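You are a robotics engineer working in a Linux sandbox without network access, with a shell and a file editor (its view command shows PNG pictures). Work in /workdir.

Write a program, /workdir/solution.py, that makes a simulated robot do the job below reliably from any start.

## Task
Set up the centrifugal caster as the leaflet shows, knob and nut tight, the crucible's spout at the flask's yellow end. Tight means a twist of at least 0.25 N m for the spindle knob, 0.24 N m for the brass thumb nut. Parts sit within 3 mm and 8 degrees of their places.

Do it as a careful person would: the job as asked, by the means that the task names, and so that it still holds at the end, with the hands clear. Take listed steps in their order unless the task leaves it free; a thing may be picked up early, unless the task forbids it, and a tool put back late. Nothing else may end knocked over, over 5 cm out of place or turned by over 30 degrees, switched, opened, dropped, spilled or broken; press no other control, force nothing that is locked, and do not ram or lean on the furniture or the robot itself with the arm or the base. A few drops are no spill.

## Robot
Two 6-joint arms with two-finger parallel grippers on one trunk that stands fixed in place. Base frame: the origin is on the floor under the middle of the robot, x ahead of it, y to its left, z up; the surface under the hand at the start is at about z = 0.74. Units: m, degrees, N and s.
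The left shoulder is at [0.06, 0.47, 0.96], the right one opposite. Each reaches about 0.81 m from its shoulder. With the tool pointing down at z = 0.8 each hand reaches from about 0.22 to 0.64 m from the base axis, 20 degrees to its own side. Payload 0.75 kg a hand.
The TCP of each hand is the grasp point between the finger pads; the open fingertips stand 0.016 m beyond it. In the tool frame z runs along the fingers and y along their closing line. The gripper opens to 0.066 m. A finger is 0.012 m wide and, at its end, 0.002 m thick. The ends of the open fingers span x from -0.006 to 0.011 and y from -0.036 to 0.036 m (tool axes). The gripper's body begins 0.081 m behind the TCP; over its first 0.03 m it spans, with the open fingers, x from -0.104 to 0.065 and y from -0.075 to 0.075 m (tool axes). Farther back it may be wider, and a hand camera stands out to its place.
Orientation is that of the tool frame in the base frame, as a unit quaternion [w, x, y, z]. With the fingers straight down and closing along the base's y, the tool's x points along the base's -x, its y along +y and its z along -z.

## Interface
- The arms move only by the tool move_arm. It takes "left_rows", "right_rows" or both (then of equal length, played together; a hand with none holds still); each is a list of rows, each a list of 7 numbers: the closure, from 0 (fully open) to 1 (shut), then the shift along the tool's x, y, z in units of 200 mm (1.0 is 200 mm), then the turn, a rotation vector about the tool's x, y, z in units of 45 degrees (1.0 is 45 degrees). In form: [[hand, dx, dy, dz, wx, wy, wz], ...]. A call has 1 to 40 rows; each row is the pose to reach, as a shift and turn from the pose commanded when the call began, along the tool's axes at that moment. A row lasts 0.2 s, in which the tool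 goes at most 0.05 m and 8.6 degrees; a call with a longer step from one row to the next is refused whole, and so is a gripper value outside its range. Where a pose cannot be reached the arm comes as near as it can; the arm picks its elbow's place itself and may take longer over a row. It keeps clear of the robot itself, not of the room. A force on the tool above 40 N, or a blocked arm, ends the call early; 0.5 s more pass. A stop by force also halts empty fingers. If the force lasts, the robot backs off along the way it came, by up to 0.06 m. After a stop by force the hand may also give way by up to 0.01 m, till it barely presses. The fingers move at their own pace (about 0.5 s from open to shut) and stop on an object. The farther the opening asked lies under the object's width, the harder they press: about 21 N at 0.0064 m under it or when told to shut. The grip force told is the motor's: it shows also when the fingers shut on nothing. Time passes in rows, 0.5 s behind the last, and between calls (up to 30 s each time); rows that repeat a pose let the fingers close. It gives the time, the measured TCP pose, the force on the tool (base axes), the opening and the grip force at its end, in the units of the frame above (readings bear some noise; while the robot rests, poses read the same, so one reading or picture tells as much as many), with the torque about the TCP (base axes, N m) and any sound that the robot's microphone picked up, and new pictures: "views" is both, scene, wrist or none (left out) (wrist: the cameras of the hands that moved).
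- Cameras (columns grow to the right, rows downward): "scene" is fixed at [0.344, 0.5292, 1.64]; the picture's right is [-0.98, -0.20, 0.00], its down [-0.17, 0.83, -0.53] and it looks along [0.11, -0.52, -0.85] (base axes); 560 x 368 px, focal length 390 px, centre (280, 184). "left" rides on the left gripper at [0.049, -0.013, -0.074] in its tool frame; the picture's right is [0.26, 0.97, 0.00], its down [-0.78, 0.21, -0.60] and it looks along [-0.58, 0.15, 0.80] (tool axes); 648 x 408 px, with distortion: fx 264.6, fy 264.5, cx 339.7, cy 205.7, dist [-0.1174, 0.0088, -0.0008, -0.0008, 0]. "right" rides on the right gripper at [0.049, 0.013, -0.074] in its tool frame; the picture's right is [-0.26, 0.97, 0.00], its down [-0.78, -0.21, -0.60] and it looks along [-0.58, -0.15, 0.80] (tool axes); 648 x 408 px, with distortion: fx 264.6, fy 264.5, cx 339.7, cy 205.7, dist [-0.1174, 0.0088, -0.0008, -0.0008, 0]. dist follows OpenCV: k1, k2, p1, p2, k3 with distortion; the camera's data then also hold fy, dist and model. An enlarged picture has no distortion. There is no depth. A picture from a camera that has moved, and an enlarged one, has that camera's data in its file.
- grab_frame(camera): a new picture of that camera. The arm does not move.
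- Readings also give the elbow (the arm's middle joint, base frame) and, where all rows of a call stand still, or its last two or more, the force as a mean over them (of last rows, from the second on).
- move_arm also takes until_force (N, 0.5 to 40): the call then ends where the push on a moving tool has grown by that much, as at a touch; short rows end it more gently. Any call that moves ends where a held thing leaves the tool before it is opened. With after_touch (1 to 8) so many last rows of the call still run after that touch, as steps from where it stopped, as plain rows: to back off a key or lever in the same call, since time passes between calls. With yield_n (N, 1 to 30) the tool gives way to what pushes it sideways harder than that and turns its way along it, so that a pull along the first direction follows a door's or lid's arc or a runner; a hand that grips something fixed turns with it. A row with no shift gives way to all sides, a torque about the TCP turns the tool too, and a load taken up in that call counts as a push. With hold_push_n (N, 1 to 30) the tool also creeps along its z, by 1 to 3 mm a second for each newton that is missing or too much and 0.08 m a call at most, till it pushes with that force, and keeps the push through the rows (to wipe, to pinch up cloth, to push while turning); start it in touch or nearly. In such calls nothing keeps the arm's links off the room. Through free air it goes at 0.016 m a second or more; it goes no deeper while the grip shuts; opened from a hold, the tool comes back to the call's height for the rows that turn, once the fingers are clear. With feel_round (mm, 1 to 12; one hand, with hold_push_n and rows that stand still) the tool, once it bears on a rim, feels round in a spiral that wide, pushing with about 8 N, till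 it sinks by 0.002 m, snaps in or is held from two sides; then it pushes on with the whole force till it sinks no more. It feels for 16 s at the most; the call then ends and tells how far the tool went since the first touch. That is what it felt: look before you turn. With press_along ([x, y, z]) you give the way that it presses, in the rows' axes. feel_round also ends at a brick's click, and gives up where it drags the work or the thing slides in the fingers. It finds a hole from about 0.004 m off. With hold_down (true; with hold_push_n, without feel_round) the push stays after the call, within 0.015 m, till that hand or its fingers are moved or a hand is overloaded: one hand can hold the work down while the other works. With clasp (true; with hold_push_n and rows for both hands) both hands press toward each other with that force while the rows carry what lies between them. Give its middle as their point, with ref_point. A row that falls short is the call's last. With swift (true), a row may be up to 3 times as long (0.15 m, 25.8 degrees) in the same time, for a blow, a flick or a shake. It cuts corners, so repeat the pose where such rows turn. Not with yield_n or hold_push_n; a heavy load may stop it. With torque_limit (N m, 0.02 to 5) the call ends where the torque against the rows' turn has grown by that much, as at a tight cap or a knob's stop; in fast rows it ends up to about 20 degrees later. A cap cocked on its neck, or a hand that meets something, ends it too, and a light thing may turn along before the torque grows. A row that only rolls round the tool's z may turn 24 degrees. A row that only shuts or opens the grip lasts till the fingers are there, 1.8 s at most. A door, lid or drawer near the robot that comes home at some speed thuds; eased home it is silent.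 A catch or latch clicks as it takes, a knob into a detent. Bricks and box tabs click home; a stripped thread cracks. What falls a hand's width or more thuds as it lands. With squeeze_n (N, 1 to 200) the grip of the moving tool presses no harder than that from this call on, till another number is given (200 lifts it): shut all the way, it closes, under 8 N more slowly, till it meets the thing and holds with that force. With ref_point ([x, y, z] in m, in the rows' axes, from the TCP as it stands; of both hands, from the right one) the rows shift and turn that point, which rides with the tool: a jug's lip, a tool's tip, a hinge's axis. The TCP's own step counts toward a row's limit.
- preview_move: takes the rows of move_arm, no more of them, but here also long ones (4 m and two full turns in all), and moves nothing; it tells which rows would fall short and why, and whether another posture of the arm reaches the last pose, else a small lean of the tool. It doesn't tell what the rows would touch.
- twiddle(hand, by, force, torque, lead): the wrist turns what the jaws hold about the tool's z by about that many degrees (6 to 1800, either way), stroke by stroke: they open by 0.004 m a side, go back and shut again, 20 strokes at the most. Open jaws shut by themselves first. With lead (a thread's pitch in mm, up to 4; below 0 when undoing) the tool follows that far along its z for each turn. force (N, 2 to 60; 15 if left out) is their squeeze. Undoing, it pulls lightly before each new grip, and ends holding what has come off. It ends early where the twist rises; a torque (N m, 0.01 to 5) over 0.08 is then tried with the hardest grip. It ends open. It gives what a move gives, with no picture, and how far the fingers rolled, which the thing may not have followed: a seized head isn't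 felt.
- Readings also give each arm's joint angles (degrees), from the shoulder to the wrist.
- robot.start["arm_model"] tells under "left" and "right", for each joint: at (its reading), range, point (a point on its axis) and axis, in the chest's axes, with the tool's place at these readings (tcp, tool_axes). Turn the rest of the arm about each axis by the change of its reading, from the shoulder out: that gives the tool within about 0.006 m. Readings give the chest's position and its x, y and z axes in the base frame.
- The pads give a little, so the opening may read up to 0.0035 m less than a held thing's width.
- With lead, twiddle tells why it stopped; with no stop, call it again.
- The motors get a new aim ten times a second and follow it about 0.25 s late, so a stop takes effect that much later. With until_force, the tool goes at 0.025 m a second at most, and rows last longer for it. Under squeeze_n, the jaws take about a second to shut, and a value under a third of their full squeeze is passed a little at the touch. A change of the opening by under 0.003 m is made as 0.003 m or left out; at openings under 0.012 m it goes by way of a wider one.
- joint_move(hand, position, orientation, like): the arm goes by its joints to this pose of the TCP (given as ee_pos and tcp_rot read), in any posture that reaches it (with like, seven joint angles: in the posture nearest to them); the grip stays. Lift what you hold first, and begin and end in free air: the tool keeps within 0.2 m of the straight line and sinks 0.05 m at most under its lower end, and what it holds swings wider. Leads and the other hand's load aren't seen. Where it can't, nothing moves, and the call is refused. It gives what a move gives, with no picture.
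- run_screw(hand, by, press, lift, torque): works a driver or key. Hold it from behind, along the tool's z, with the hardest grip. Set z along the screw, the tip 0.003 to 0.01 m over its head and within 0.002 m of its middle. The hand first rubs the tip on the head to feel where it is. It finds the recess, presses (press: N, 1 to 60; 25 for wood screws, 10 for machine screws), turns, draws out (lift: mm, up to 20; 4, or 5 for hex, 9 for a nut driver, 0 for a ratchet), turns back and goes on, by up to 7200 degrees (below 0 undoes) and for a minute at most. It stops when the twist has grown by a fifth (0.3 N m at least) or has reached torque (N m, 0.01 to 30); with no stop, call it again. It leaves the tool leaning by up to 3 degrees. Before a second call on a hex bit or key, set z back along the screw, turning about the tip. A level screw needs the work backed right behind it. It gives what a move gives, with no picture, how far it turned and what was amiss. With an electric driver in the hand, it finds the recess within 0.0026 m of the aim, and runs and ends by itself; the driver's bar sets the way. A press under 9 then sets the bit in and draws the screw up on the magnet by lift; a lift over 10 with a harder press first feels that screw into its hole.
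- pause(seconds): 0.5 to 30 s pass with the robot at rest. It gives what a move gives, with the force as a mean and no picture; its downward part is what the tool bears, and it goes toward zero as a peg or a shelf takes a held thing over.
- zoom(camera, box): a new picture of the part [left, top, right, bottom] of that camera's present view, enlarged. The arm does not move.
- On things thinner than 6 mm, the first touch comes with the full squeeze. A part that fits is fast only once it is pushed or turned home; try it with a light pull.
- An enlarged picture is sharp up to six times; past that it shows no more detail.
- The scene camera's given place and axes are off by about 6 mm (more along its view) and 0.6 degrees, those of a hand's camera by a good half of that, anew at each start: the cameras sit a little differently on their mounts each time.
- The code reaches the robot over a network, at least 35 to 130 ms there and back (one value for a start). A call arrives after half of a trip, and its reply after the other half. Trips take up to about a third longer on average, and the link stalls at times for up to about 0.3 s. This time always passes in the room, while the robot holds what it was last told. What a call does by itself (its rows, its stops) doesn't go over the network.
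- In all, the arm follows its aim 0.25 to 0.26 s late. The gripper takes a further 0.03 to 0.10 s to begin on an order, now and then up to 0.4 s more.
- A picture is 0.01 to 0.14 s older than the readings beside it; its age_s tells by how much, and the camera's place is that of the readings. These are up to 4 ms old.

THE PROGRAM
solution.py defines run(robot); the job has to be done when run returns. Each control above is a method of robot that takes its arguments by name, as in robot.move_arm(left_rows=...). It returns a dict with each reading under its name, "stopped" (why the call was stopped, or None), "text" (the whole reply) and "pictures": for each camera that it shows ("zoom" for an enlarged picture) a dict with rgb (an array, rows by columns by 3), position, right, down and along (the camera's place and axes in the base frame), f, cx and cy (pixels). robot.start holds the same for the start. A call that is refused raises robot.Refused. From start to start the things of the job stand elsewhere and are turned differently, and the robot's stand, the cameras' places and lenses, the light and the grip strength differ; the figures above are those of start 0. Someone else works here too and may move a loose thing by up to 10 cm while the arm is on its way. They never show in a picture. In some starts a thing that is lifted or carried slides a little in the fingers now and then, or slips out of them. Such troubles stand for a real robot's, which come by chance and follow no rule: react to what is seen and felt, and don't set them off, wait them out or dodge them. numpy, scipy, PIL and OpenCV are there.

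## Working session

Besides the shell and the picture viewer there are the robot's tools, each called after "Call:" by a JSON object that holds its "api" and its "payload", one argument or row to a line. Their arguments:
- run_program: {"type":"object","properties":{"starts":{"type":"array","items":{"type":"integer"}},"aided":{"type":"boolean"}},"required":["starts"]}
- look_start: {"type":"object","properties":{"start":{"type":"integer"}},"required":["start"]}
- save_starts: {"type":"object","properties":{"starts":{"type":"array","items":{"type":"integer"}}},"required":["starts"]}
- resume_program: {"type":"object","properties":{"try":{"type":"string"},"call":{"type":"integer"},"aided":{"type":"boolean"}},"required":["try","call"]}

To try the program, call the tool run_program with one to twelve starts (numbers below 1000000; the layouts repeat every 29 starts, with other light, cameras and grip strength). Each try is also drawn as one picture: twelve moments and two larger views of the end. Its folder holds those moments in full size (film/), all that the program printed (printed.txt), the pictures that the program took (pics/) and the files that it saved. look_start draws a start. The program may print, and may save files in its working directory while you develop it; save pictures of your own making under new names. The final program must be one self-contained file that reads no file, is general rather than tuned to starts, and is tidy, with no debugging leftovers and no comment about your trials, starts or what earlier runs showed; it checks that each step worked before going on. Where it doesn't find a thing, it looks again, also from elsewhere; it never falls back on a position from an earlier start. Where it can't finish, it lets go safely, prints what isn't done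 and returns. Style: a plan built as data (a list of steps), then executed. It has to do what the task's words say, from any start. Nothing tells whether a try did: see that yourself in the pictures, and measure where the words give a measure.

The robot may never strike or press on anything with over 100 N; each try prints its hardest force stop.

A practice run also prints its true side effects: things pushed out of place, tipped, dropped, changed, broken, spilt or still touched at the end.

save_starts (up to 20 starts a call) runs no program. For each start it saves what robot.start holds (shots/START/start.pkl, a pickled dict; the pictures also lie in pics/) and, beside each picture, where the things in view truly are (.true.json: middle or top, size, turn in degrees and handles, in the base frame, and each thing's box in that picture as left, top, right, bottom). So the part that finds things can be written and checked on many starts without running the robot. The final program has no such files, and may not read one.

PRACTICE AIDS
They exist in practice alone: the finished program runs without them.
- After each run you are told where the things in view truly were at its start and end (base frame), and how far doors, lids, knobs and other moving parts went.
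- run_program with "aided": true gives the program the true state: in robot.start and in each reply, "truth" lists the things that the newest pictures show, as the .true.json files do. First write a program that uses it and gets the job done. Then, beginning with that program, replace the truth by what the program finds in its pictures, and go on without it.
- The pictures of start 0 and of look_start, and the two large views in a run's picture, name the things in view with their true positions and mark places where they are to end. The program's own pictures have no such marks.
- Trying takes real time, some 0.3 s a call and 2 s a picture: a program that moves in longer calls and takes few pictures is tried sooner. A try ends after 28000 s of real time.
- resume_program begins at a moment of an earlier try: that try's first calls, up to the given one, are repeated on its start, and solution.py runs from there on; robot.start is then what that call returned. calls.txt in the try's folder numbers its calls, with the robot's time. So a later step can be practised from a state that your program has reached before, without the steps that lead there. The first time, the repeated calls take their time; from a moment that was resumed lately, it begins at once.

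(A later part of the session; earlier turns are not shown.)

Call:
{"api": "run_program", "payload": {
  "starts": [136,137,138,139,140,141,142,143,144,145]
}}

```text
start 136: the program ran to its end; ended at 1321 s after 824 calls; force stops 0; side effects: none; picture: runs/053_start136/film.png
truly, at the start (base frame, m): caster arm middle [0.345, 0.015, 0.773], turned -83.0 degrees; spindle collar middle [0.354, 0.286, 0.745], turned -103.0 degrees; large counterweight middle [0.438, 0.119, 0.746], turned 96.0 degrees; large counterweight middle [0.598, 0.269, 0.746], turned -101.0 degrees; small counterweight middle [0.542, 0.184, 0.746], turned 98.0 degrees; crucible carriage middle [0.592, -0.127, 0.748], turned 101.0 degrees; crucible middle [0.466, -0.232, 0.758], turned -146.0 degrees; flask cradle middle [0.477, -0.103, 0.752], turned -56.0 degrees; plaster flask middle [0.653, -0.266, 0.771], turned -114.0 degrees; spindle knob middle [0.492, 0.354, 0.75], turned 13.0 degrees; brass thumb nut middle [0.414, 0.322, 0.747], turned -29.0 degrees; pink wax ring middle [0.4, -0.415, 0.765], turned 0.0 degrees; pink wax ring middle [0.45, -0.415, 0.765], turned 0.0 degrees; green wax ring middle [0.4, -0.465, 0.764], turned 0.0 degrees
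truly, at the end (base frame, m): caster arm middle [0.555, 0.039, 0.835], turned -90.0 degrees; spindle collar middle [0.556, 0.055, 0.819], turned 151.0 degrees; large counterweight middle [0.555, 0.175, 0.832], turned 94.0 degrees; large counterweight middle [0.555, 0.176, 0.82], turned -86.0 degrees; small counterweight middle [0.555, 0.175, 0.844], turned 95.0 degrees; crucible carriage middle [0.555, -0.013, 0.822], turned 90.0 degrees; crucible middle [0.556, -0.02, 0.84], turned -89.0 degrees; flask cradle middle [0.555, -0.086, 0.826], turned 90.0 degrees; plaster flask middle [0.555, -0.086, 0.848], turned 180.0 degrees; spindle knob middle [0.555, 0.055, 0.834], turned -131.0 degrees; brass thumb nut middle [0.555, 0.175, 0.857], turned -97.0 degrees; green wax ring middle [0.4, -0.465, 0.764], turned 0.0 degrees; pink wax ring middle [0.4, -0.415, 0.765], turned 0.0 degrees; pink wax ring middle [0.4, -0.515, 0.765], turned 0.0 degrees; blue wax ring middle [0.45, -0.465, 0.764], turned 0.0 degrees; pink wax ring middle [0.45, -0.415, 0.765], turned 0.0 degrees
make room for the arm: the carriage is not where it was
The caster is set up.

start 137: the program ran to its end; ended at 1401 s after 862 calls; force stops 0; side effects: none; picture: runs/053_start137/film.png
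truly, at the start (base frame, m): caster arm middle [0.294, -0.084, 0.773], turned 90.0 degrees; spindle collar middle [0.378, 0.03, 0.745], turned 103.0 degrees; large counterweight middle [0.671, 0.211, 0.746], turned 16.0 degrees; large counterweight middle [0.592, 0.102, 0.746], turned 44.0 degrees; small counterweight middle [0.501, 0.049, 0.746], turned 36.0 degrees; crucible carriage middle [0.415, -0.263, 0.748], turned 158.0 degrees; crucible middle [0.38, -0.388, 0.758], turned -115.0 degrees; flask cradle middle [0.371, -0.058, 0.752], turned 131.0 degrees; plaster flask middle [0.555, -0.41, 0.771], turned -107.0 degrees; spindle knob middle [0.389, 0.176, 0.75], turned -125.0 degrees; brass thumb nut middle [0.31, 0.222, 0.747], turned -52.0 degrees
truly, at the end (base frame, m): caster arm middle [0.505, -0.111, 0.835], turned -90.0 degrees; spindle collar middle [0.504, -0.095, 0.819], turned 75.0 degrees; large counterweight middle [0.505, 0.026, 0.832], turned 0.0 degrees; large counterweight middle [0.505, 0.025, 0.82], turned 59.0 degrees; small counterweight middle [0.505, 0.025, 0.844], turned 75.0 degrees; crucible carriage middle [0.506, -0.163, 0.822], turned -90.0 degrees; crucible middle [0.506, -0.172, 0.84], turned -90.0 degrees; flask cradle middle [0.506, -0.237, 0.826], turned 90.0 degrees; plaster flask middle [0.506, -0.237, 0.848], turned -180.0 degrees; spindle knob middle [0.505, -0.095, 0.834], turned 129.0 degrees; brass thumb nut middle [0.505, 0.025, 0.857], turned -175.0 degrees; pink wax ring middle [0.35, -0.565, 0.765], turned 0.0 degrees; pink wax ring middle [0.4, -0.565, 0.765], turned 0.0 degrees; green wax ring middle [0.35, -0.615, 0.764], turned 0.0 degrees; pink wax ring middle [0.45, -0.565, 0.765], turned 0.0 degrees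; blue wax ring middle [0.4, -0.615, 0.764], turned 0.0 degrees
fit the arm: the right arm stopped: stopped in row 5 (right hand): the held thing left the tool; the commanded pose is now the measured one
fit the cradle: the right arm stopped: stopped in row 6 (right hand): the held thing left the tool; the commanded pose is now the measured one
tipping up the cradle on its face
fit the cradle: the right arm stopped: stopped in row 5 (right hand): the held thing left the tool; the commanded pose is now the measured one
tipping up the cradle on its ridges
The caster is set up.

start 138: the program ran to its end; ended at 1320 s after 785 calls; force stops 0; side effects: none; picture: runs/053_start138/film.png
truly, at the start (base frame, m): caster arm middle [0.25, 0.011, 0.773], turned 103.0 degrees; spindle collar middle [0.44, 0.104, 0.745], turned 113.0 degrees; large counterweight middle [0.592, 0.243, 0.746], turned 48.0 degrees; large counterweight middle [0.369, 0.092, 0.746], turned -158.0 degrees; small counterweight middle [0.563, 0.142, 0.746], turned 98.0 degrees; crucible carriage middle [0.252, -0.225, 0.748], turned -36.0 degrees; crucible middle [0.289, -0.44, 0.758], turned -158.0 degrees; flask cradle middle [0.345, -0.248, 0.752], turned -63.0 degrees; plaster flask middle [0.533, -0.293, 0.771], turned -109.0 degrees; spindle knob middle [0.378, 0.246, 0.75], turned -166.0 degrees; brass thumb nut middle [0.287, 0.211, 0.747], turned 93.0 degrees
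truly, at the end (base frame, m): caster arm middle [0.455, -0.061, 0.835], turned -90.0 degrees; spindle collar middle [0.456, -0.045, 0.819], turned 87.0 degrees; large counterweight middle [0.455, 0.075, 0.832], turned 31.0 degrees; large counterweight middle [0.455, 0.076, 0.82], turned -151.0 degrees; small counterweight middle [0.456, 0.076, 0.844], turned 62.0 degrees; crucible carriage middle [0.456, -0.112, 0.822], turned 90.0 degrees; crucible middle [0.456, -0.12, 0.84], turned -90.0 degrees; flask cradle middle [0.456, -0.186, 0.826], turned -89.0 degrees; plaster flask middle [0.456, -0.186, 0.848], turned -179.0 degrees; spindle knob middle [0.455, -0.045, 0.834], turned -126.0 degrees; brass thumb nut middle [0.455, 0.075, 0.857], turned 53.0 degrees; pink wax ring middle [0.3, -0.515, 0.765], turned 0.0 degrees; pink wax ring middle [0.35, -0.515, 0.765], turned 0.0 degrees; green wax ring middle [0.3, -0.565, 0.764], turned 0.0 degrees; pink wax ring middle [0.4, -0.515, 0.765], turned 0.0 degrees; blue wax ring middle [0.35, -0.565, 0.764], turned 0.0 degrees
fit the cradle: the cradle does not sit right
The caster is set up.

start 139: the program ran to its end; ended at 1349 s after 846 calls; force stops 0; side effects: none; picture: runs/053_start139/film.png
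truly, at the start (base frame, m): caster arm middle [0.394, -0.146, 0.773], turned -86.0 degrees; spindle collar middle [0.609, 0.155, 0.745], turned -82.0 degrees; large counterweight middle [0.527, 0.159, 0.746], turned -74.0 degrees; large counterweight middle [0.407, 0.09, 0.746], turned 35.0 degrees; small counterweight middle [0.411, 0.186, 0.746], turned 109.0 degrees; crucible carriage middle [0.622, -0.204, 0.748], turned -14.0 degrees; crucible middle [0.515, -0.419, 0.758], turned -87.0 degrees; flask cradle middle [0.514, -0.203, 0.752], turned -173.0 degrees; plaster flask middle [0.486, -0.321, 0.771], turned -96.0 degrees; spindle knob middle [0.553, 0.257, 0.75], turned 2.0 degrees; brass thumb nut middle [0.418, 0.276, 0.747], turned -165.0 degrees; flask rest middle [0.486, -0.32, 0.746], turned -96.0 degrees
truly, at the end (base frame, m): caster arm middle [0.555, -0.061, 0.835], turned -90.0 degrees; spindle collar middle [0.554, -0.045, 0.819], turned -33.0 degrees; large counterweight middle [0.556, 0.075, 0.82], turned -43.0 degrees; large counterweight middle [0.556, 0.074, 0.832], turned 91.0 degrees; small counterweight middle [0.556, 0.075, 0.844], turned 174.0 degrees; crucible carriage middle [0.555, -0.113, 0.822], turned 90.0 degrees; crucible middle [0.555, -0.12, 0.84], turned -90.0 degrees; flask cradle middle [0.555, -0.187, 0.826], turned -88.0 degrees; plaster flask middle [0.555, -0.183, 0.848], turned -178.0 degrees; spindle knob middle [0.555, -0.045, 0.834], turned 125.0 degrees; brass thumb nut middle [0.555, 0.075, 0.857], turned -145.0 degrees; pink wax ring middle [0.4, -0.515, 0.765], turned 0.0 degrees; green wax ring middle [0.4, -0.565, 0.764], turned 0.0 degrees; pink wax ring middle [0.45, -0.515, 0.765], turned 0.0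 degrees; blue wax ring middle [0.45, -0.565, 0.764], turned 0.0 degrees; pink wax ring middle [0.4, -0.615, 0.765], turned 0.0 degrees
fit the arm: the arm is not where it was
fit the arm: the arm is not where it was
fit the arm: the arm is not where it was
tighten the nut: the fingers do not get to the nut
The caster is set up.

start 140: the program ran to its end; ended at 1233 s after 708 calls; force stops 0; side effects: none; picture: runs/053_start140/film.png
truly, at the start (base frame, m): caster arm middle [0.303, -0.15, 0.773], turned -90.0 degrees; spindle collar middle [0.288, 0.065, 0.745], turned 57.0 degrees; large counterweight middle [0.361, 0.12, 0.746], turned 50.0 degrees; large counterweight middle [0.379, 0.034, 0.746], turned -79.0 degrees; crucible carriage middle [0.31, -0.394, 0.748], turned 85.0 degrees; crucible middle [0.392, -0.459, 0.758], turned -130.0 degrees; flask cradle middle [0.401, -0.241, 0.752], turned 0.0 degrees; plaster flask middle [0.459, -0.354, 0.771], turned -73.0 degrees; spindle knob middle [0.448, 0.192, 0.75], turned 111.0 degrees; brass thumb nut middle [0.26, 0.162, 0.747], turned -154.0 degrees; flask rest middle [0.458, -0.354, 0.746], turned -73.0 degrees; pink wax ring middle [0.35, -0.565, 0.765], turned 0.0 degrees; pink wax ring middle [0.4, -0.565, 0.765], turned 0.0 degrees; green wax ring middle [0.45, -0.565, 0.764], turned 0.0 degrees; pink wax ring middle [0.3, -0.565, 0.765], turned 0.0 degrees; green wax ring middle [0.5, -0.565, 0.764], turned 0.0 degrees
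truly, at the end (base frame, m): caster arm middle [0.456, -0.111, 0.835], turned -90.0 degrees; spindle collar middle [0.456, -0.094, 0.819], turned 30.0 degrees; large counterweight middle [0.455, 0.024, 0.832], turned 101.0 degrees; large counterweight middle [0.455, 0.024, 0.82], turned -81.0 degrees; small counterweight middle [0.455, 0.026, 0.844], turned -71.0 degrees; crucible carriage middle [0.456, -0.163, 0.822], turned 91.0 degrees; crucible middle [0.458, -0.171, 0.84], turned -89.0 degrees; flask cradle middle [0.456, -0.237, 0.826], turned 93.0 degrees; plaster flask middle [0.456, -0.237, 0.848], turned -177.0 degrees; spindle knob middle [0.455, -0.095, 0.834], turned 146.0 degrees; brass thumb nut middle [0.455, 0.025, 0.857], turned -96.0 degrees; pink wax ring middle [0.3, -0.565, 0.765], turned 0.0 degrees; pink wax ring middle [0.35, -0.565, 0.765], turned 0.0 degrees; pink wax ring middle [0.4, -0.565, 0.765], turned 0.0 degrees; green wax ring middle [0.3, -0.615, 0.764], turned 0.0 degrees; blue wax ring middle [0.35, -0.615, 0.764], turned 0.0 degrees
The caster is set up.

start 141: the program ran to its end; ended at 1241 s after 714 calls; force stops 0; side effects: none; picture: runs/053_start141/film.png
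truly, at the start (base frame, m): caster arm middle [0.308, -0.007, 0.773], turned -97.0 degrees; spindle collar middle [0.315, 0.221, 0.745], turned -9.0 degrees; large counterweight middle [0.456, 0.305, 0.746], turned 46.0 degrees; large counterweight middle [0.507, 0.215, 0.746], turned 163.0 degrees; small counterweight middle [0.398, -0.053, 0.746], turned -38.0 degrees; crucible carriage middle [0.461, -0.174, 0.748], turned -24.0 degrees; crucible middle [0.3, -0.289, 0.758], turned -84.0 degrees; flask cradle middle [0.544, -0.078, 0.752], turned 61.0 degrees; plaster flask middle [0.645, -0.224, 0.771], turned -60.0 degrees; spindle knob middle [0.533, 0.33, 0.75], turned 82.0 degrees; brass thumb nut middle [0.325, 0.308, 0.747], turned -124.0 degrees; pink wax ring middle [0.35, -0.415, 0.765], turned 0.0 degrees; pink wax ring middle [0.4, -0.415, 0.765], turned 0.0 degrees; pink wax ring middle [0.45, -0.415, 0.765], turned 0.0 degrees; leaflet middle [0.762, 0.115, 0.873], turned -95.0 degrees; flask rest middle [0.645, -0.223, 0.746], turned -60.0 degrees
truly, at the end (base frame, m): caster arm middle [0.505, 0.039, 0.835], turned -90.0 degrees; spindle collar middle [0.505, 0.054, 0.819], turned -88.0 degrees; large counterweight middle [0.506, 0.175, 0.832], turned 34.0 degrees; large counterweight middle [0.506, 0.175, 0.82], turned 165.0 degrees; small counterweight middle [0.506, 0.175, 0.844], turned -17.0 degrees; crucible carriage middle [0.504, -0.013, 0.822], turned 90.0 degrees; crucible middle [0.504, -0.021, 0.84], turned -90.0 degrees; flask cradle middle [0.504, -0.086, 0.826], turned -90.0 degrees; plaster flask middle [0.504, -0.085, 0.848], turned 180.0 degrees; spindle knob middle [0.505, 0.055, 0.834], turned 9.0 degrees; brass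 thumb nut middle [0.506, 0.175, 0.857], turned -164.0 degrees; pink wax ring middle [0.35, -0.415, 0.765], turned 0.0 degrees; green wax ring middle [0.35, -0.465, 0.764], turned 0.0 degrees; pink wax ring middle [0.4, -0.415, 0.765], turned 0.0 degrees; pink wax ring middle [0.35, -0.515, 0.765], turned 0.0 degrees; blue wax ring middle [0.4, -0.465, 0.764], turned 0.0 degrees
make room for the arm: the cradle has slid in the fingers
The caster is set up.

start 142: the program ran to its end; ended at 1475 s after 884 calls; force stops 0; side effects: none; picture: runs/053_start142/film.png
truly, at the start (base frame, m): caster arm middle [0.359, -0.002, 0.773], turned -89.0 degrees; spindle collar middle [0.492, 0.188, 0.745], turned -2.0 degrees; large counterweight middle [0.337, 0.36, 0.746], turned 14.0 degrees; large counterweight middle [0.659, 0.299, 0.746], turned 94.0 degrees; small counterweight middle [0.541, 0.249, 0.746], turned -12.0 degrees; crucible carriage middle [0.462, -0.085, 0.748], turned 117.0 degrees; crucible middle [0.494, -0.286, 0.758], turned -41.0 degrees; flask cradle middle [0.436, 0.12, 0.752], turned -146.0 degrees; plaster flask middle [0.654, -0.164, 0.771], turned -74.0 degrees; spindle knob middle [0.41, 0.246, 0.75], turned 1.0 degrees; brass thumb nut middle [0.347, 0.238, 0.747], turned -52.0 degrees; pink wax ring middle [0.4, -0.415, 0.765], turned 0.0 degrees; flask rest middle [0.654, -0.164, 0.746], turned -74.0 degrees; pink wax ring middle [0.45, -0.415, 0.765], turned 0.0 degrees; pink wax ring middle [0.5, -0.415, 0.765], turned 0.0 degrees
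truly, at the end (base frame, m): caster arm middle [0.555, 0.039, 0.835], turned -90.0 degrees; large counterweight middle [0.556, 0.174, 0.832], turned 96.0 degrees; large counterweight middle [0.556, 0.174, 0.82], turned 76.0 degrees; small counterweight middle [0.556, 0.174, 0.844], turned -13.0 degrees; crucible carriage middle [0.555, -0.014, 0.822], turned 89.0 degrees; crucible middle [0.554, -0.02, 0.84], turned -91.0 degrees; flask cradle middle [0.555, -0.087, 0.826], turned 88.0 degrees; plaster flask middle [0.554, -0.088, 0.848], turned 178.0 degrees; spindle knob middle [0.555, 0.055, 0.834], turned 63.0 degrees; brass thumb nut middle [0.555, 0.175, 0.857], turned -35.0 degrees; pink wax ring middle [0.4, -0.415, 0.765], turned 0.0 degrees; green wax ring middle [0.4, -0.465, 0.764], turned 0.0 degrees; pink wax ring middle [0.4, -0.515, 0.765], turned 0.0 degrees; pink wax ring middle [0.45, -0.415, 0.765], turned 0.0 degrees; blue wax ring middle [0.45, -0.465, 0.764], turned 0.0 degrees; green wax ring middle [0.45, -0.515, 0.764], turned 0.0 degrees
fit the large weight: the left arm stopped: stopped in row 5 (left hand): the held thing left the tool; the commanded pose is now the measured one
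fit the flask: the flask does not sit right
The caster is set up.

start 143: the program ran to its end; ended at 1262 s after 732 calls; force stops 0; side effects: none; picture: runs/053_start143/film.png
truly, at the start (base frame, m): caster arm middle [0.386, -0.021, 0.773], turned -84.0 degrees; spindle collar middle [0.618, 0.322, 0.745], turned 26.0 degrees; large counterweight middle [0.422, 0.199, 0.746], turned 160.0 degrees; large counterweight middle [0.59, 0.201, 0.746], turned 142.0 degrees; small counterweight middle [0.375, 0.393, 0.746], turned 65.0 degrees; crucible carriage middle [0.595, -0.089, 0.748], turned -159.0 degrees; crucible middle [0.391, -0.294, 0.758], turned -153.0 degrees; flask cradle middle [0.483, -0.169, 0.752], turned 83.0 degrees; plaster flask middle [0.669, -0.249, 0.771], turned -52.0 degrees; spindle knob middle [0.523, 0.299, 0.75], turned -55.0 degrees; brass thumb nut middle [0.401, 0.298, 0.747], turned 117.0 degrees; pink wax ring middle [0.4, -0.415, 0.765], turned 0.0 degrees
truly, at the end (base frame, m): caster arm middle [0.555, 0.039, 0.835], turned -90.0 degrees; spindle collar middle [0.555, 0.054, 0.819], turned -44.0 degrees; large counterweight middle [0.556, 0.174, 0.82], turned 164.0 degrees; large counterweight middle [0.556, 0.174, 0.832], turned 124.0 degrees; small counterweight middle [0.556, 0.175, 0.844], turned -55.0 degrees; crucible carriage middle [0.555, -0.014, 0.822], turned 91.0 degrees; crucible middle [0.557, -0.021, 0.84], turned -88.0 degrees; flask cradle middle [0.555, -0.087, 0.826], turned 90.0 degrees; plaster flask middle [0.555, -0.086, 0.848], turned 180.0 degrees; spindle knob middle [0.555, 0.055, 0.834], turned -44.0 degrees; brass thumb nut middle [0.555, 0.175, 0.857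], turned 15.0 degrees; pink wax ring middle [0.4, -0.415, 0.765], turned 0.0 degrees; green wax ring middle [0.4, -0.465, 0.764], turned 0.0 degrees; pink wax ring middle [0.4, -0.515, 0.765], turned 0.0 degrees; pink wax ring middle [0.45, -0.415, 0.765], turned 0.0 degrees; blue wax ring middle [0.45, -0.465, 0.764], turned 0.0 degrees
The caster is set up.

start 144: the program ran to its end; ended at 608 s after 340 calls; force stops 14, the hardest at 45 N; side effects: caster arm is still touched; picture: runs/053_start144/film.png
truly, at the start (base frame, m): caster arm middle [0.35, 0.144, 0.773], turned -114.0 degrees; spindle collar middle [0.463, 0.365, 0.745], turned 126.0 degrees; large counterweight middle [0.636, 0.412, 0.746], turned -65.0 degrees; large counterweight middle [0.559, 0.299, 0.746], turned 62.0 degrees; small counterweight middle [0.626, 0.2, 0.746], turned -123.0 degrees; crucible carriage middle [0.562, -0.006, 0.748], turned -77.0 degrees; crucible middle [0.316, -0.095, 0.758], turned -1.0 degrees; flask cradle middle [0.602, -0.132, 0.752], turned 166.0 degrees; plaster flask middle [0.45, -0.147, 0.771], turned -75.0 degrees; spindle knob middle [0.343, 0.349, 0.75], turned -173.0 degrees; brass thumb nut middle [0.28, 0.4, 0.747], turned 31.0 degrees; flask rest middle [0.45, -0.147, 0.746], turned -75.0 degrees; pink wax ring middle [0.35, -0.315, 0.765], turned 0.0 degrees; pink wax ring middle [0.4, -0.315, 0.765], turned 0.0 degrees; pink wax ring middle [0.45, -0.315, 0.765], turned 0.0 degrees; green wax ring middle [0.5, -0.315, 0.764], turned 0.0 degrees
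truly, at the end (base frame, m): caster arm middle [0.505, 0.139, 0.835], turned -87.0 degrees; spindle collar middle [0.504, 0.155, 0.819], turned 128.0 degrees; large counterweight middle [0.636, 0.412, 0.746], turned -65.0 degrees; large counterweight middle [0.469, 0.269, 0.746], turned 84.0 degrees; small counterweight middle [0.626, 0.2, 0.746], turned -123.0 degrees; crucible carriage middle [0.401, 0.022, 0.748], turned -60.0 degrees; crucible middle [0.316, -0.095, 0.758], turned -1.0 degrees; flask cradle middle [0.602, -0.132, 0.752], turned 166.0 degrees; plaster flask middle [0.45, -0.147, 0.771], turned -75.0 degrees; spindle knob middle [0.505, 0.155, 0.834], turned 160.0 degrees; brass thumb nut middle [0.28, 0.4, 0.747], turned 31.0 degrees; pink wax ring middle [0.35, -0.415, 0.765], turned 0.0 degrees; green wax ring middle [0.35, -0.365, 0.764], turned 0.0 degrees; green wax ring middle [0.4, -0.415, 0.764], turned 0.0 degrees; pink wax ring middle [0.35, -0.315, 0.765], turned 0.0 degrees; blue wax ring middle [0.4, -0.365, 0.764], turned 0.0 degrees
fit the large weight: the large weight is not where it was
fit the large weight: the left arm stopped: stopped in row 7 (left hand): the force on the tool passed its limit at 45 N (the readings are from after the stop); the commanded pose is now the measured one
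fit the large weight: the left arm stopped: stopped in row 5 (left hand): the force on the tool passed its limit at 40 N (the readings are from after the stop); the commanded pose is now the measured one
fit the large weight: the left arm stopped: stopped in row 4 (left hand): the force on the tool passed its limit at 40 N (the readings are from after the stop); the commanded pose is now the measured one
fit the large weight: the left arm stopped: stopped in row 4 (left hand): the force on the tool passed its limit at 40 N (the readings are from after the stop); the commanded pose is now the measured one
fit the large weight: the left arm stopped: stopped in row 5 (left hand): the force on the tool passed its limit at 40 N (the readings are from after the stop); the commanded pose is now the measured one
fit the large weight: the left arm stopped: stopped in row 4 (left hand): the force on the tool passed its limit at 40 N (the readings are from after the stop); the commanded pose is now the measured one
fit the large weight: the left arm stopped: stopped in row 4 (left hand): the force on the tool passed its limit at 40 N (the readings are from after the stop); the commanded pose is now the measured one
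fit the large weight: the left arm stopped: stopped in row 4 (left hand): the force on the tool passed its limit at 40 N (the readings are from after the stop); the commanded pose is now the measured one
fit the large weight: the left arm stopped: stopped in row 4 (left hand): the force on the tool passed its limit at 40 N (the readings are from after the stop); the commanded pose is now the measured one
Not done: fit the large weight; fit the large weight; fit the small weight; fit the nut; tighten the nut; fit the cradle; fit the carriage; fit the crucible; fit the flask

start 145: the program ran to its end; ended at 1313 s after 826 calls; force stops 0; side effects: none; picture: runs/053_start145/film.png
truly, at the start (base frame, m): caster arm middle [0.359, 0.116, 0.773], turned -87.0 degrees; spindle collar middle [0.604, 0.298, 0.745], turned -92.0 degrees; large counterweight middle [0.46, 0.178, 0.746], turned 74.0 degrees; large counterweight middle [0.675, 0.251, 0.746], turned 68.0 degrees; small counterweight middle [0.518, 0.269, 0.746], turned 152.0 degrees; crucible carriage middle [0.369, -0.235, 0.748], turned 160.0 degrees; crucible middle [0.459, -0.217, 0.758], turned 124.0 degrees; flask cradle middle [0.518, -0.313, 0.752], turned 103.0 degrees; plaster flask middle [0.684, -0.201, 0.771], turned -126.0 degrees; spindle knob middle [0.515, 0.348, 0.75], turned 70.0 degrees; brass thumb nut middle [0.446, 0.288, 0.747], turned -137.0 degrees; pink wax ring middle [0.4, -0.415, 0.765], turned 0.0 degrees; pink wax ring middle [0.45, -0.415, 0.765], turned 0.0 degrees; green wax ring middle [0.4, -0.465, 0.764], turned 0.0 degrees; blue wax ring middle [0.45, -0.465, 0.764], turned 0.0 degrees; green wax ring middle [0.55, -0.415, 0.764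], turned 0.0 degrees
truly, at the end (base frame, m): caster arm middle [0.555, 0.039, 0.835], turned -90.0 degrees; spindle collar middle [0.555, 0.056, 0.819], turned -89.0 degrees; large counterweight middle [0.554, 0.175, 0.82], turned 84.0 degrees; large counterweight middle [0.555, 0.174, 0.832], turned 46.0 degrees; small counterweight middle [0.556, 0.174, 0.844], turned 137.0 degrees; crucible carriage middle [0.556, -0.014, 0.822], turned -90.0 degrees; crucible middle [0.556, -0.022, 0.84], turned -90.0 degrees; flask cradle middle [0.557, -0.088, 0.826], turned -90.0 degrees; plaster flask middle [0.557, -0.088, 0.848], turned 179.0 degrees; spindle knob middle [0.555, 0.055, 0.834], turned 97.0 degrees; brass thumb nut middle [0.555, 0.175, 0.857], turned -161.0 degrees; pink wax ring middle [0.4, -0.415, 0.765], turned 0.0 degrees; green wax ring middle [0.4, -0.465, 0.764], turned 0.0 degrees; pink wax ring middle [0.4, -0.515, 0.765], turned 0.0 degrees; pink wax ring middle [0.45, -0.415, 0.765], turned 0.0 degrees; blue wax ring middle [0.45, -0.465, 0.764], turned 0.0 degrees
fit the knob: the left arm stopped: stopped in row 6 (left hand): the held thing left the tool; the commanded pose is now the measured one
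tipping up the knob on its rim, rolled 11 degrees
The caster is set up.
```

```bash
cd /workdir/runs; ls 053_start144 053_start144/film; ls 053_start144/pics | wc -l; sed -n 200,345p 053_start144/calls.txt | cut -c1-200
```

```text
053_start144:
calls.txt
film
film.png
pics
printed.txt
solution.py

053_start144/film:
00_0s.png
01_23s.png
02_46s.png
03_78s.png
04_102s.png
05_132s.png
06_169s.png
07_222s.png
08_284s.png
09_400s.png
10_498s.png
11_608s.png
224
200 336.9 s move_arm
201 341.3 s move_arm
202 341.4 s zoom
203 343.0 s move_arm
204 347.2 s move_arm
205 348.6 s move_arm
206 353.1 s move_arm
207 353.1 s zoom
208 354.7 s move_arm
209 358.9 s move_arm
210 360.1 s move_arm
211 364.5 s move_arm
212 364.6 s zoom
213 366.2 s move_arm
214 370.4 s move_arm
215 372.2 s move_arm
216 376.6 s move_arm
217 376.7 s zoom
218 378.3 s move_arm
219 382.5 s move_arm
220 383.9 s move_arm
221 388.3 s move_arm
222 388.4 s zoom
223 390.0 s move_arm
224 394.2 s move_arm
225 395.6 s move_arm
226 400.0 s move_arm
227 400.1 s zoom
228 401.7 s move_arm
229 405.9 s move_arm
230 407.3 s move_arm
231 411.7 s move_arm
232 411.8 s zoom
233 413.4 s move_arm
234 417.6 s move_arm
235 419.0 s move_arm
236 423.4 s move_arm
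237 423.5 s zoom
238 425.1 s move_arm
239 429.3 s move_arm
240 430.7 s move_arm
241 435.1 s move_arm
242 435.1 s zoom
243 436.7 s move_arm
244 438.1 s move_arm
245 439.5 s move_arm
246 440.9 s move_arm
247 442.4 s move_arm
248 443.7 s move_arm
249 445.1 s move_arm
250 446.5 s move_arm
251 447.9 s move_arm
252 449.3 s move_arm
253 453.6 s move_arm
254 453.7 s zoom
255 455.3 s move_arm
256 456.7 s move_arm
257 458.2 s move_arm
258 459.6 s move_arm
259 461.0 s move_arm
260 462.4 s move_arm
261 463.8 s move_arm
262 465.2 s move_arm
263 466.6 s move_arm
264 468.0 s move_arm
265 472.4 s move_arm
266 472.5 s zoom
267 474.0 s move_arm
268 475.4 s move_arm
269 476.8 s move_arm
270 478.2 s move_arm
271 479.6 s move_arm
272 480.9 s move_arm
273 482.3 s move_arm
274 483.7 s move_arm
275 485.1 s move_arm
276 486.5 s move_arm
277 490.9 s move_arm
278 491.0 s zoom
279 492.6 s move_arm
280 493.9 s move_arm
281 495.3 s move_arm
282 496.7 s move_arm
283 498.1 s move_arm
284 499.5 s move_arm
285 500.9 s move_arm
286 502.2 s move_arm
287 503.6 s move_arm
288 505.0 s move_arm
289 509.4 s move_arm
290 509.5 s zoom
291 511.1 s move_arm
292 512.5 s move_arm
293 513.9 s move_arm
294 515.0 s move_arm
295 516.2 s move_arm
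296 517.4 s move_arm
297 518.8 s move_arm
298 520.8 s move_arm
299 526.5 s move_arm
300 527.5 s move_arm
301 534.6 s move_arm
302 534.7 s zoom
303 536.7 s move_arm
304 536.8 s zoom
305 539.0 s move_arm
306 540.0 s move_arm
307 543.2 s move_arm
308 543.2 s grab_frame
309 543.5 s zoom
310 543.6 s zoom
311 544.2 s zoom
312 547.2 s move_arm
313 547.3 s grab_frame
314 547.5 s zoom
315 575.6 s move_arm
316 575.7 s zoom
317 578.1 s move_arm
318 578.2 s zoom
319 580.0 s move_arm
320 580.1 s zoom
321 581.8 s move_arm
322 583.0 s move_arm
323 584.5 s move_arm
324 586.3 s move_arm
325 587.8 s move_arm
326 589.2 s move_arm
327 590.5 s move_arm
328 592.0 s move_arm
329 593.3 s move_arm
330 594.7 s move_arm
331 596.0 s move_arm
332 597.3 s move_arm
333 598.7 s move_arm
334 600.0 s move_arm
335 601.4 s move_arm
336 602.7 s move_arm
337 603.5 s move_arm
338 604.7 s move_arm
339 606.5 s move_arm
340 607.8 s move_arm
```

View /workdir/runs/053_start144/film.png

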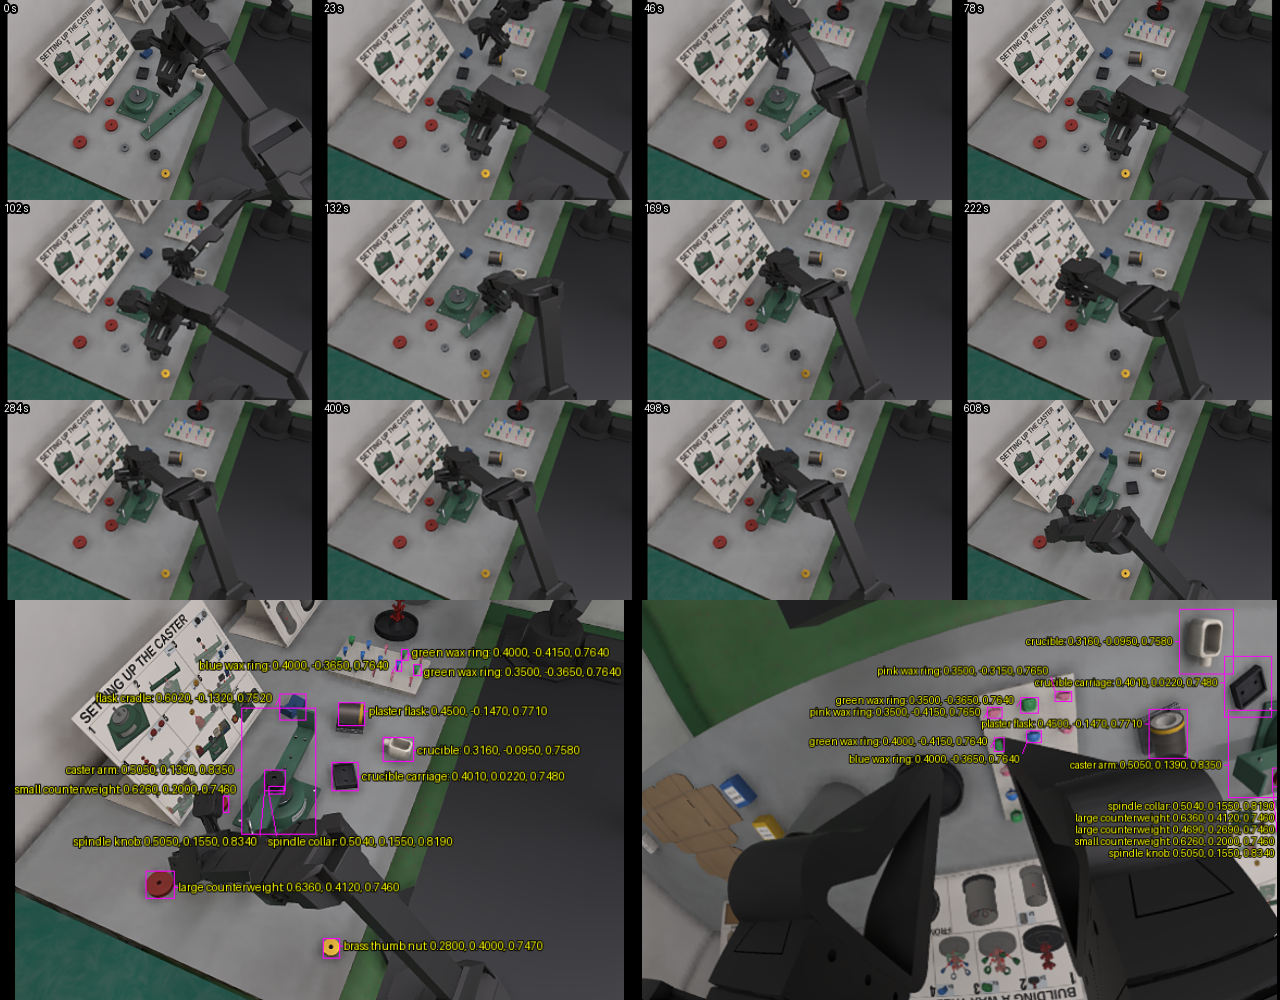

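```bash
cd /workdir; ls src; grep -n "^def \|^class \|^    def " src/[f-j]*.py | cut -c1-150; ls -la --time-style=full-iso runs | tail -30 | awk '{print $7,$9}'
```

```text
a_geom.py
b_shape.py
c_parts.py
d_fit.py
e_hand.py
f_find.py
g_place.py
h_grasp.py
i_skills.py
j_plan.py
src/f_find.py:8:def flattened(T, z=BENCH):
src/f_find.py:12:def covered(picture, carrier, bodies):
src/f_find.py:23:def likeness(tints, tint):
src/f_find.py:28:class PlanView:
src/f_find.py:31:    def __init__(self, picture, carrier, known):
src/f_find.py:45:    def guesses(self, kind, most=4):
src/f_find.py:70:def snap(picture, carrier, body, poses, screens, reach):
src/f_find.py:86:def settle(picture, carrier, body, groups, screens, reach):
src/f_find.py:89:    def worth(result):
src/f_find.py:106:def slide_along(picture, carrier, body, screens, reach):
src/f_find.py:113:def marks_support(picture, carrier, body, screens):
src/f_find.py:120:def share_seen(picture, carrier, body, screens):
src/f_find.py:127:def in_sight(picture, carrier, body, screens, share=0.3):
src/f_find.py:134:def pin_contrast(picture, hand, T):
src/f_find.py:142:def leaflet_in(pictures, camera, base):
src/g_place.py:8:def resting_height(body):
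src/g_place.py:12:class Workplace:
src/g_place.py:15:    def __init__(self, robot):
src/g_place.py:20:    def things(self):
src/g_place.py:24:    def screens(self, hand):
src/g_place.py:27:    def miss(self, part):
src/g_place.py:37:    def gap_around(self, T, shape, skip=None, far=0.02):
src/g_place.py:48:    def headroom(self, points):
src/g_place.py:52:    def clearance(self, hand, T, opening, skip=None):
src/g_place.py:59:    def crossing(self, hand, start, goal):
src/g_place.py:75:    def passes(self, hand, T, room):
src/g_place.py:86:    def travel(self, hand, goal):
src/g_place.py:104:    def set_jaws(self, hand, opening):
src/g_place.py:113:    def measure(self, hand, picture, free, reach, start=None):
src/g_place.py:132:    def look(self, hand, free, doubt, focus=None):
src/g_place.py:157:    def find_held(self, hand, picture):
src/g_place.py:172:    def sight(self, hand, part, doubt):
src/g_place.py:182:    def search(self, hand, picture, name, propped=False):
src/g_place.py:203:    def confirm(self, hand, picture, body, screens, bench):
src/g_place.py:231:    def views(self, near=None):
src/g_place.py:237:    def views_of(self, hand, spot):
src/g_place.py:244:    def hands_by(self, spot):
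src/g_place.py:247:    def pictures(self, views):
src/g_place.py:255:    def find_base(self):
src/g_place.py:264:    def orient(self, hand, spot):
src/g_place.py:278:    def base_with_pin(self, hand, T):
src/g_place.py:290:    def survey(self, names, near=None):
src/g_place.py:304:    def recognise(self, hand, picture, name, lost):
src/g_place.py:321:    def take_in(self, body):
src/g_place.py:331:    def find_leaflet(self):
src/h_grasp.py:37:def grasp_for(pinch, heading, lean, cant=0.0):
src/h_grasp.py:47:def grasps(name, sliding):
src/h_grasp.py:48:    def clear(grasp):
src/h_grasp.py:59:def release_opening(grasp):
src/h_grasp.py:63:def backed(T, grasp, height):
src/h_grasp.py:69:def strain_at(hand, grasp, T, lift=0.04, load=0.0, taking=False):
src/h_grasp.py:82:def stances(hand, part, grasp, T, taking, lift=0.04, below=np.inf):
src/h_grasp.py:90:def crowding(place, hand, part, grasp, T, taking):
src/h_grasp.py:113:def roomiest(place, hand, part, grasp, options, taking):
src/h_grasp.py:126:def moves(place, part, start, goal, lift=0.04):
src/h_grasp.py:128:    def estimates(hand, grasp):
src/h_grasp.py:153:def free_poses(place, part):
src/h_grasp.py:174:def best_move(place, part, start, goal, lift=0.04):
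src/h_grasp.py:178:def pickups(place, part, most=24):
src/h_grasp.py:182:def stopover(place, part, firsts, then=NO_MOVE, toward=None):
src/h_grasp.py:207:def slide_for(place, part):
src/h_grasp.py:209:    def awkward(T):
src/h_grasp.py:214:    def clear(T):
src/i_skills.py:10:class Seat(namedtuple("Seat", "anchor place entries loose aside swing")):
src/i_skills.py:14:    def T(self):
src/i_skills.py:17:    def turned(self, angle):
src/i_skills.py:20:    def holding(self, hand, height, short=0.0):
src/i_skills.py:25:    def miss(self, hand):
src/i_skills.py:28:    def catches(self, T):
src/i_skills.py:33:    def bears(self, T):
src/i_skills.py:38:    def mishaps(self):
src/i_skills.py:47:class Fitter(Workplace):
src/i_skills.py:52:    def approach(self, hand, part, grasp):
src/i_skills.py:68:    def pinch(self, hand, part, grasp):
src/i_skills.py:73:    def grab(self, part, move):
src/i_skills.py:85:    def lift(self, hand):
src/i_skills.py:98:    def check_held(self, hand):
src/i_skills.py:102:    def let_go(self, hand):
src/i_skills.py:106:    def lay_down(self, hand, goal):
src/i_skills.py:117:    def set_down(self, hand, goal, leeway=7 * MM):
src/i_skills.py:130:    def shift(self, part, move):
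src/i_skills.py:136:    def slide(self, part, move):
src/i_skills.py:142:    def put_aside(self, hand):
src/i_skills.py:149:    def lower_anywhere(self, hand):
src/i_skills.py:160:    def caster(self):
src/i_skills.py:163:    def around(self, hand, body, spot):
src/i_skills.py:169:    def look_at_caster(self, hand, body, spot, doubt):
src/i_skills.py:173:    def look_at_seat(self, hand, seat, doubt):
src/i_skills.py:176:    def hover(self, hand, seat):
src/i_skills.py:186:    def bring(self, hand, seat, height):
src/i_skills.py:190:    def enter(self, hand, seat):
src/i_skills.py:218:    def easiest_swing(self, hand, seat):
src/i_skills.py:227:    def swing_back(self, hand, seat, swing):
src/i_skills.py:238:    def lower(self, hand, seat):
src/i_skills.py:250:    def centre(self, hand, seat):
src/i_skills.py:259:    def mount(self, hand, seat):
src/i_skills.py:274:    def inspect(self, hand, part, seat, pinned=False):
src/i_skills.py:299:    def search_seat(self, name, seat):
src/i_skills.py:310:    def nudge_arm(self, goal):
src/i_skills.py:339:    def stroke_for(self, part, seat):
src/i_skills.py:356:    def swing(self, hand, part, grasp, first, last):
src/i_skills.py:363:    def screw(self, part, seat, twist):
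src/j_plan.py:31:class Job(Fitter):
src/j_plan.py:32:    def seat_of(self, task):
src/j_plan.py:36:    def part_for(self, task):
src/j_plan.py:49:    def search_lost(self):
src/j_plan.py:61:    def tip_up(self, part):
src/j_plan.py:80:    def ready_move(self, part, goal, lift=0.04, caught=False):
src/j_plan.py:101:    def draw_out(self, part):
src/j_plan.py:107:    def cleared_stopover(self, part, then):
src/j_plan.py:126:    def put_on(self, part, seat):
src/j_plan.py:144:    def attach(self, part):
src/j_plan.py:153:    def imagine(self, tasks=(), without=()):
src/j_plan.py:164:    def locate(self, _):
src/j_plan.py:170:    def find(self, _):
src/j_plan.py:177:    def make_room_for(self, _):
src/j_plan.py:195:    def fit(self, task):
src/j_plan.py:202:    def square(self, task):
src/j_plan.py:205:    def tighten(self, task):
src/j_plan.py:212:    def recover(self):
src/j_plan.py:226:    def carry_out(self, task):
src/j_plan.py:238:    def withdraw(self):
src/j_plan.py:250:def run(robot):
22:11:08.890600489 050_start128
22:11:46.106598818 050_start129
22:16:05.202587182 050_start130
22:15:34.818588547 050_start131
22:13:22.882594472 050_start132
22:12:54.718595737 050_start133
22:16:07.222587092 050_start134
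22:16:21.602586446 050_start135
22:56:50.286477376 051_start121
22:54:36.310483393 051_start122
22:53:37.710486025 051_start125
22:59:13.806470931 051_start132
22:52:48.094488253 051_start135
22:52:01.082490364 051_start87
23:07:45.338447959 052_start121
23:12:32.762435051 052_start122
23:08:18.214446482 052_start125
23:08:14.698446640 052_start132
23:08:48.338445130 052_start135
23:07:03.690449829 052_start87
23:55:10.010320208 053_start136
23:57:01.890315183 053_start137
23:57:13.210314675 053_start138
23:56:05.334317723 053_start139
23:54:20.974322410 053_start140
23:51:43.214329495 053_start141
00:01:11.550303971 053_start142
23:49:49.198334615 053_start143
23:32:14.690381972 053_start144
23:56:14.866317295 053_start145
```

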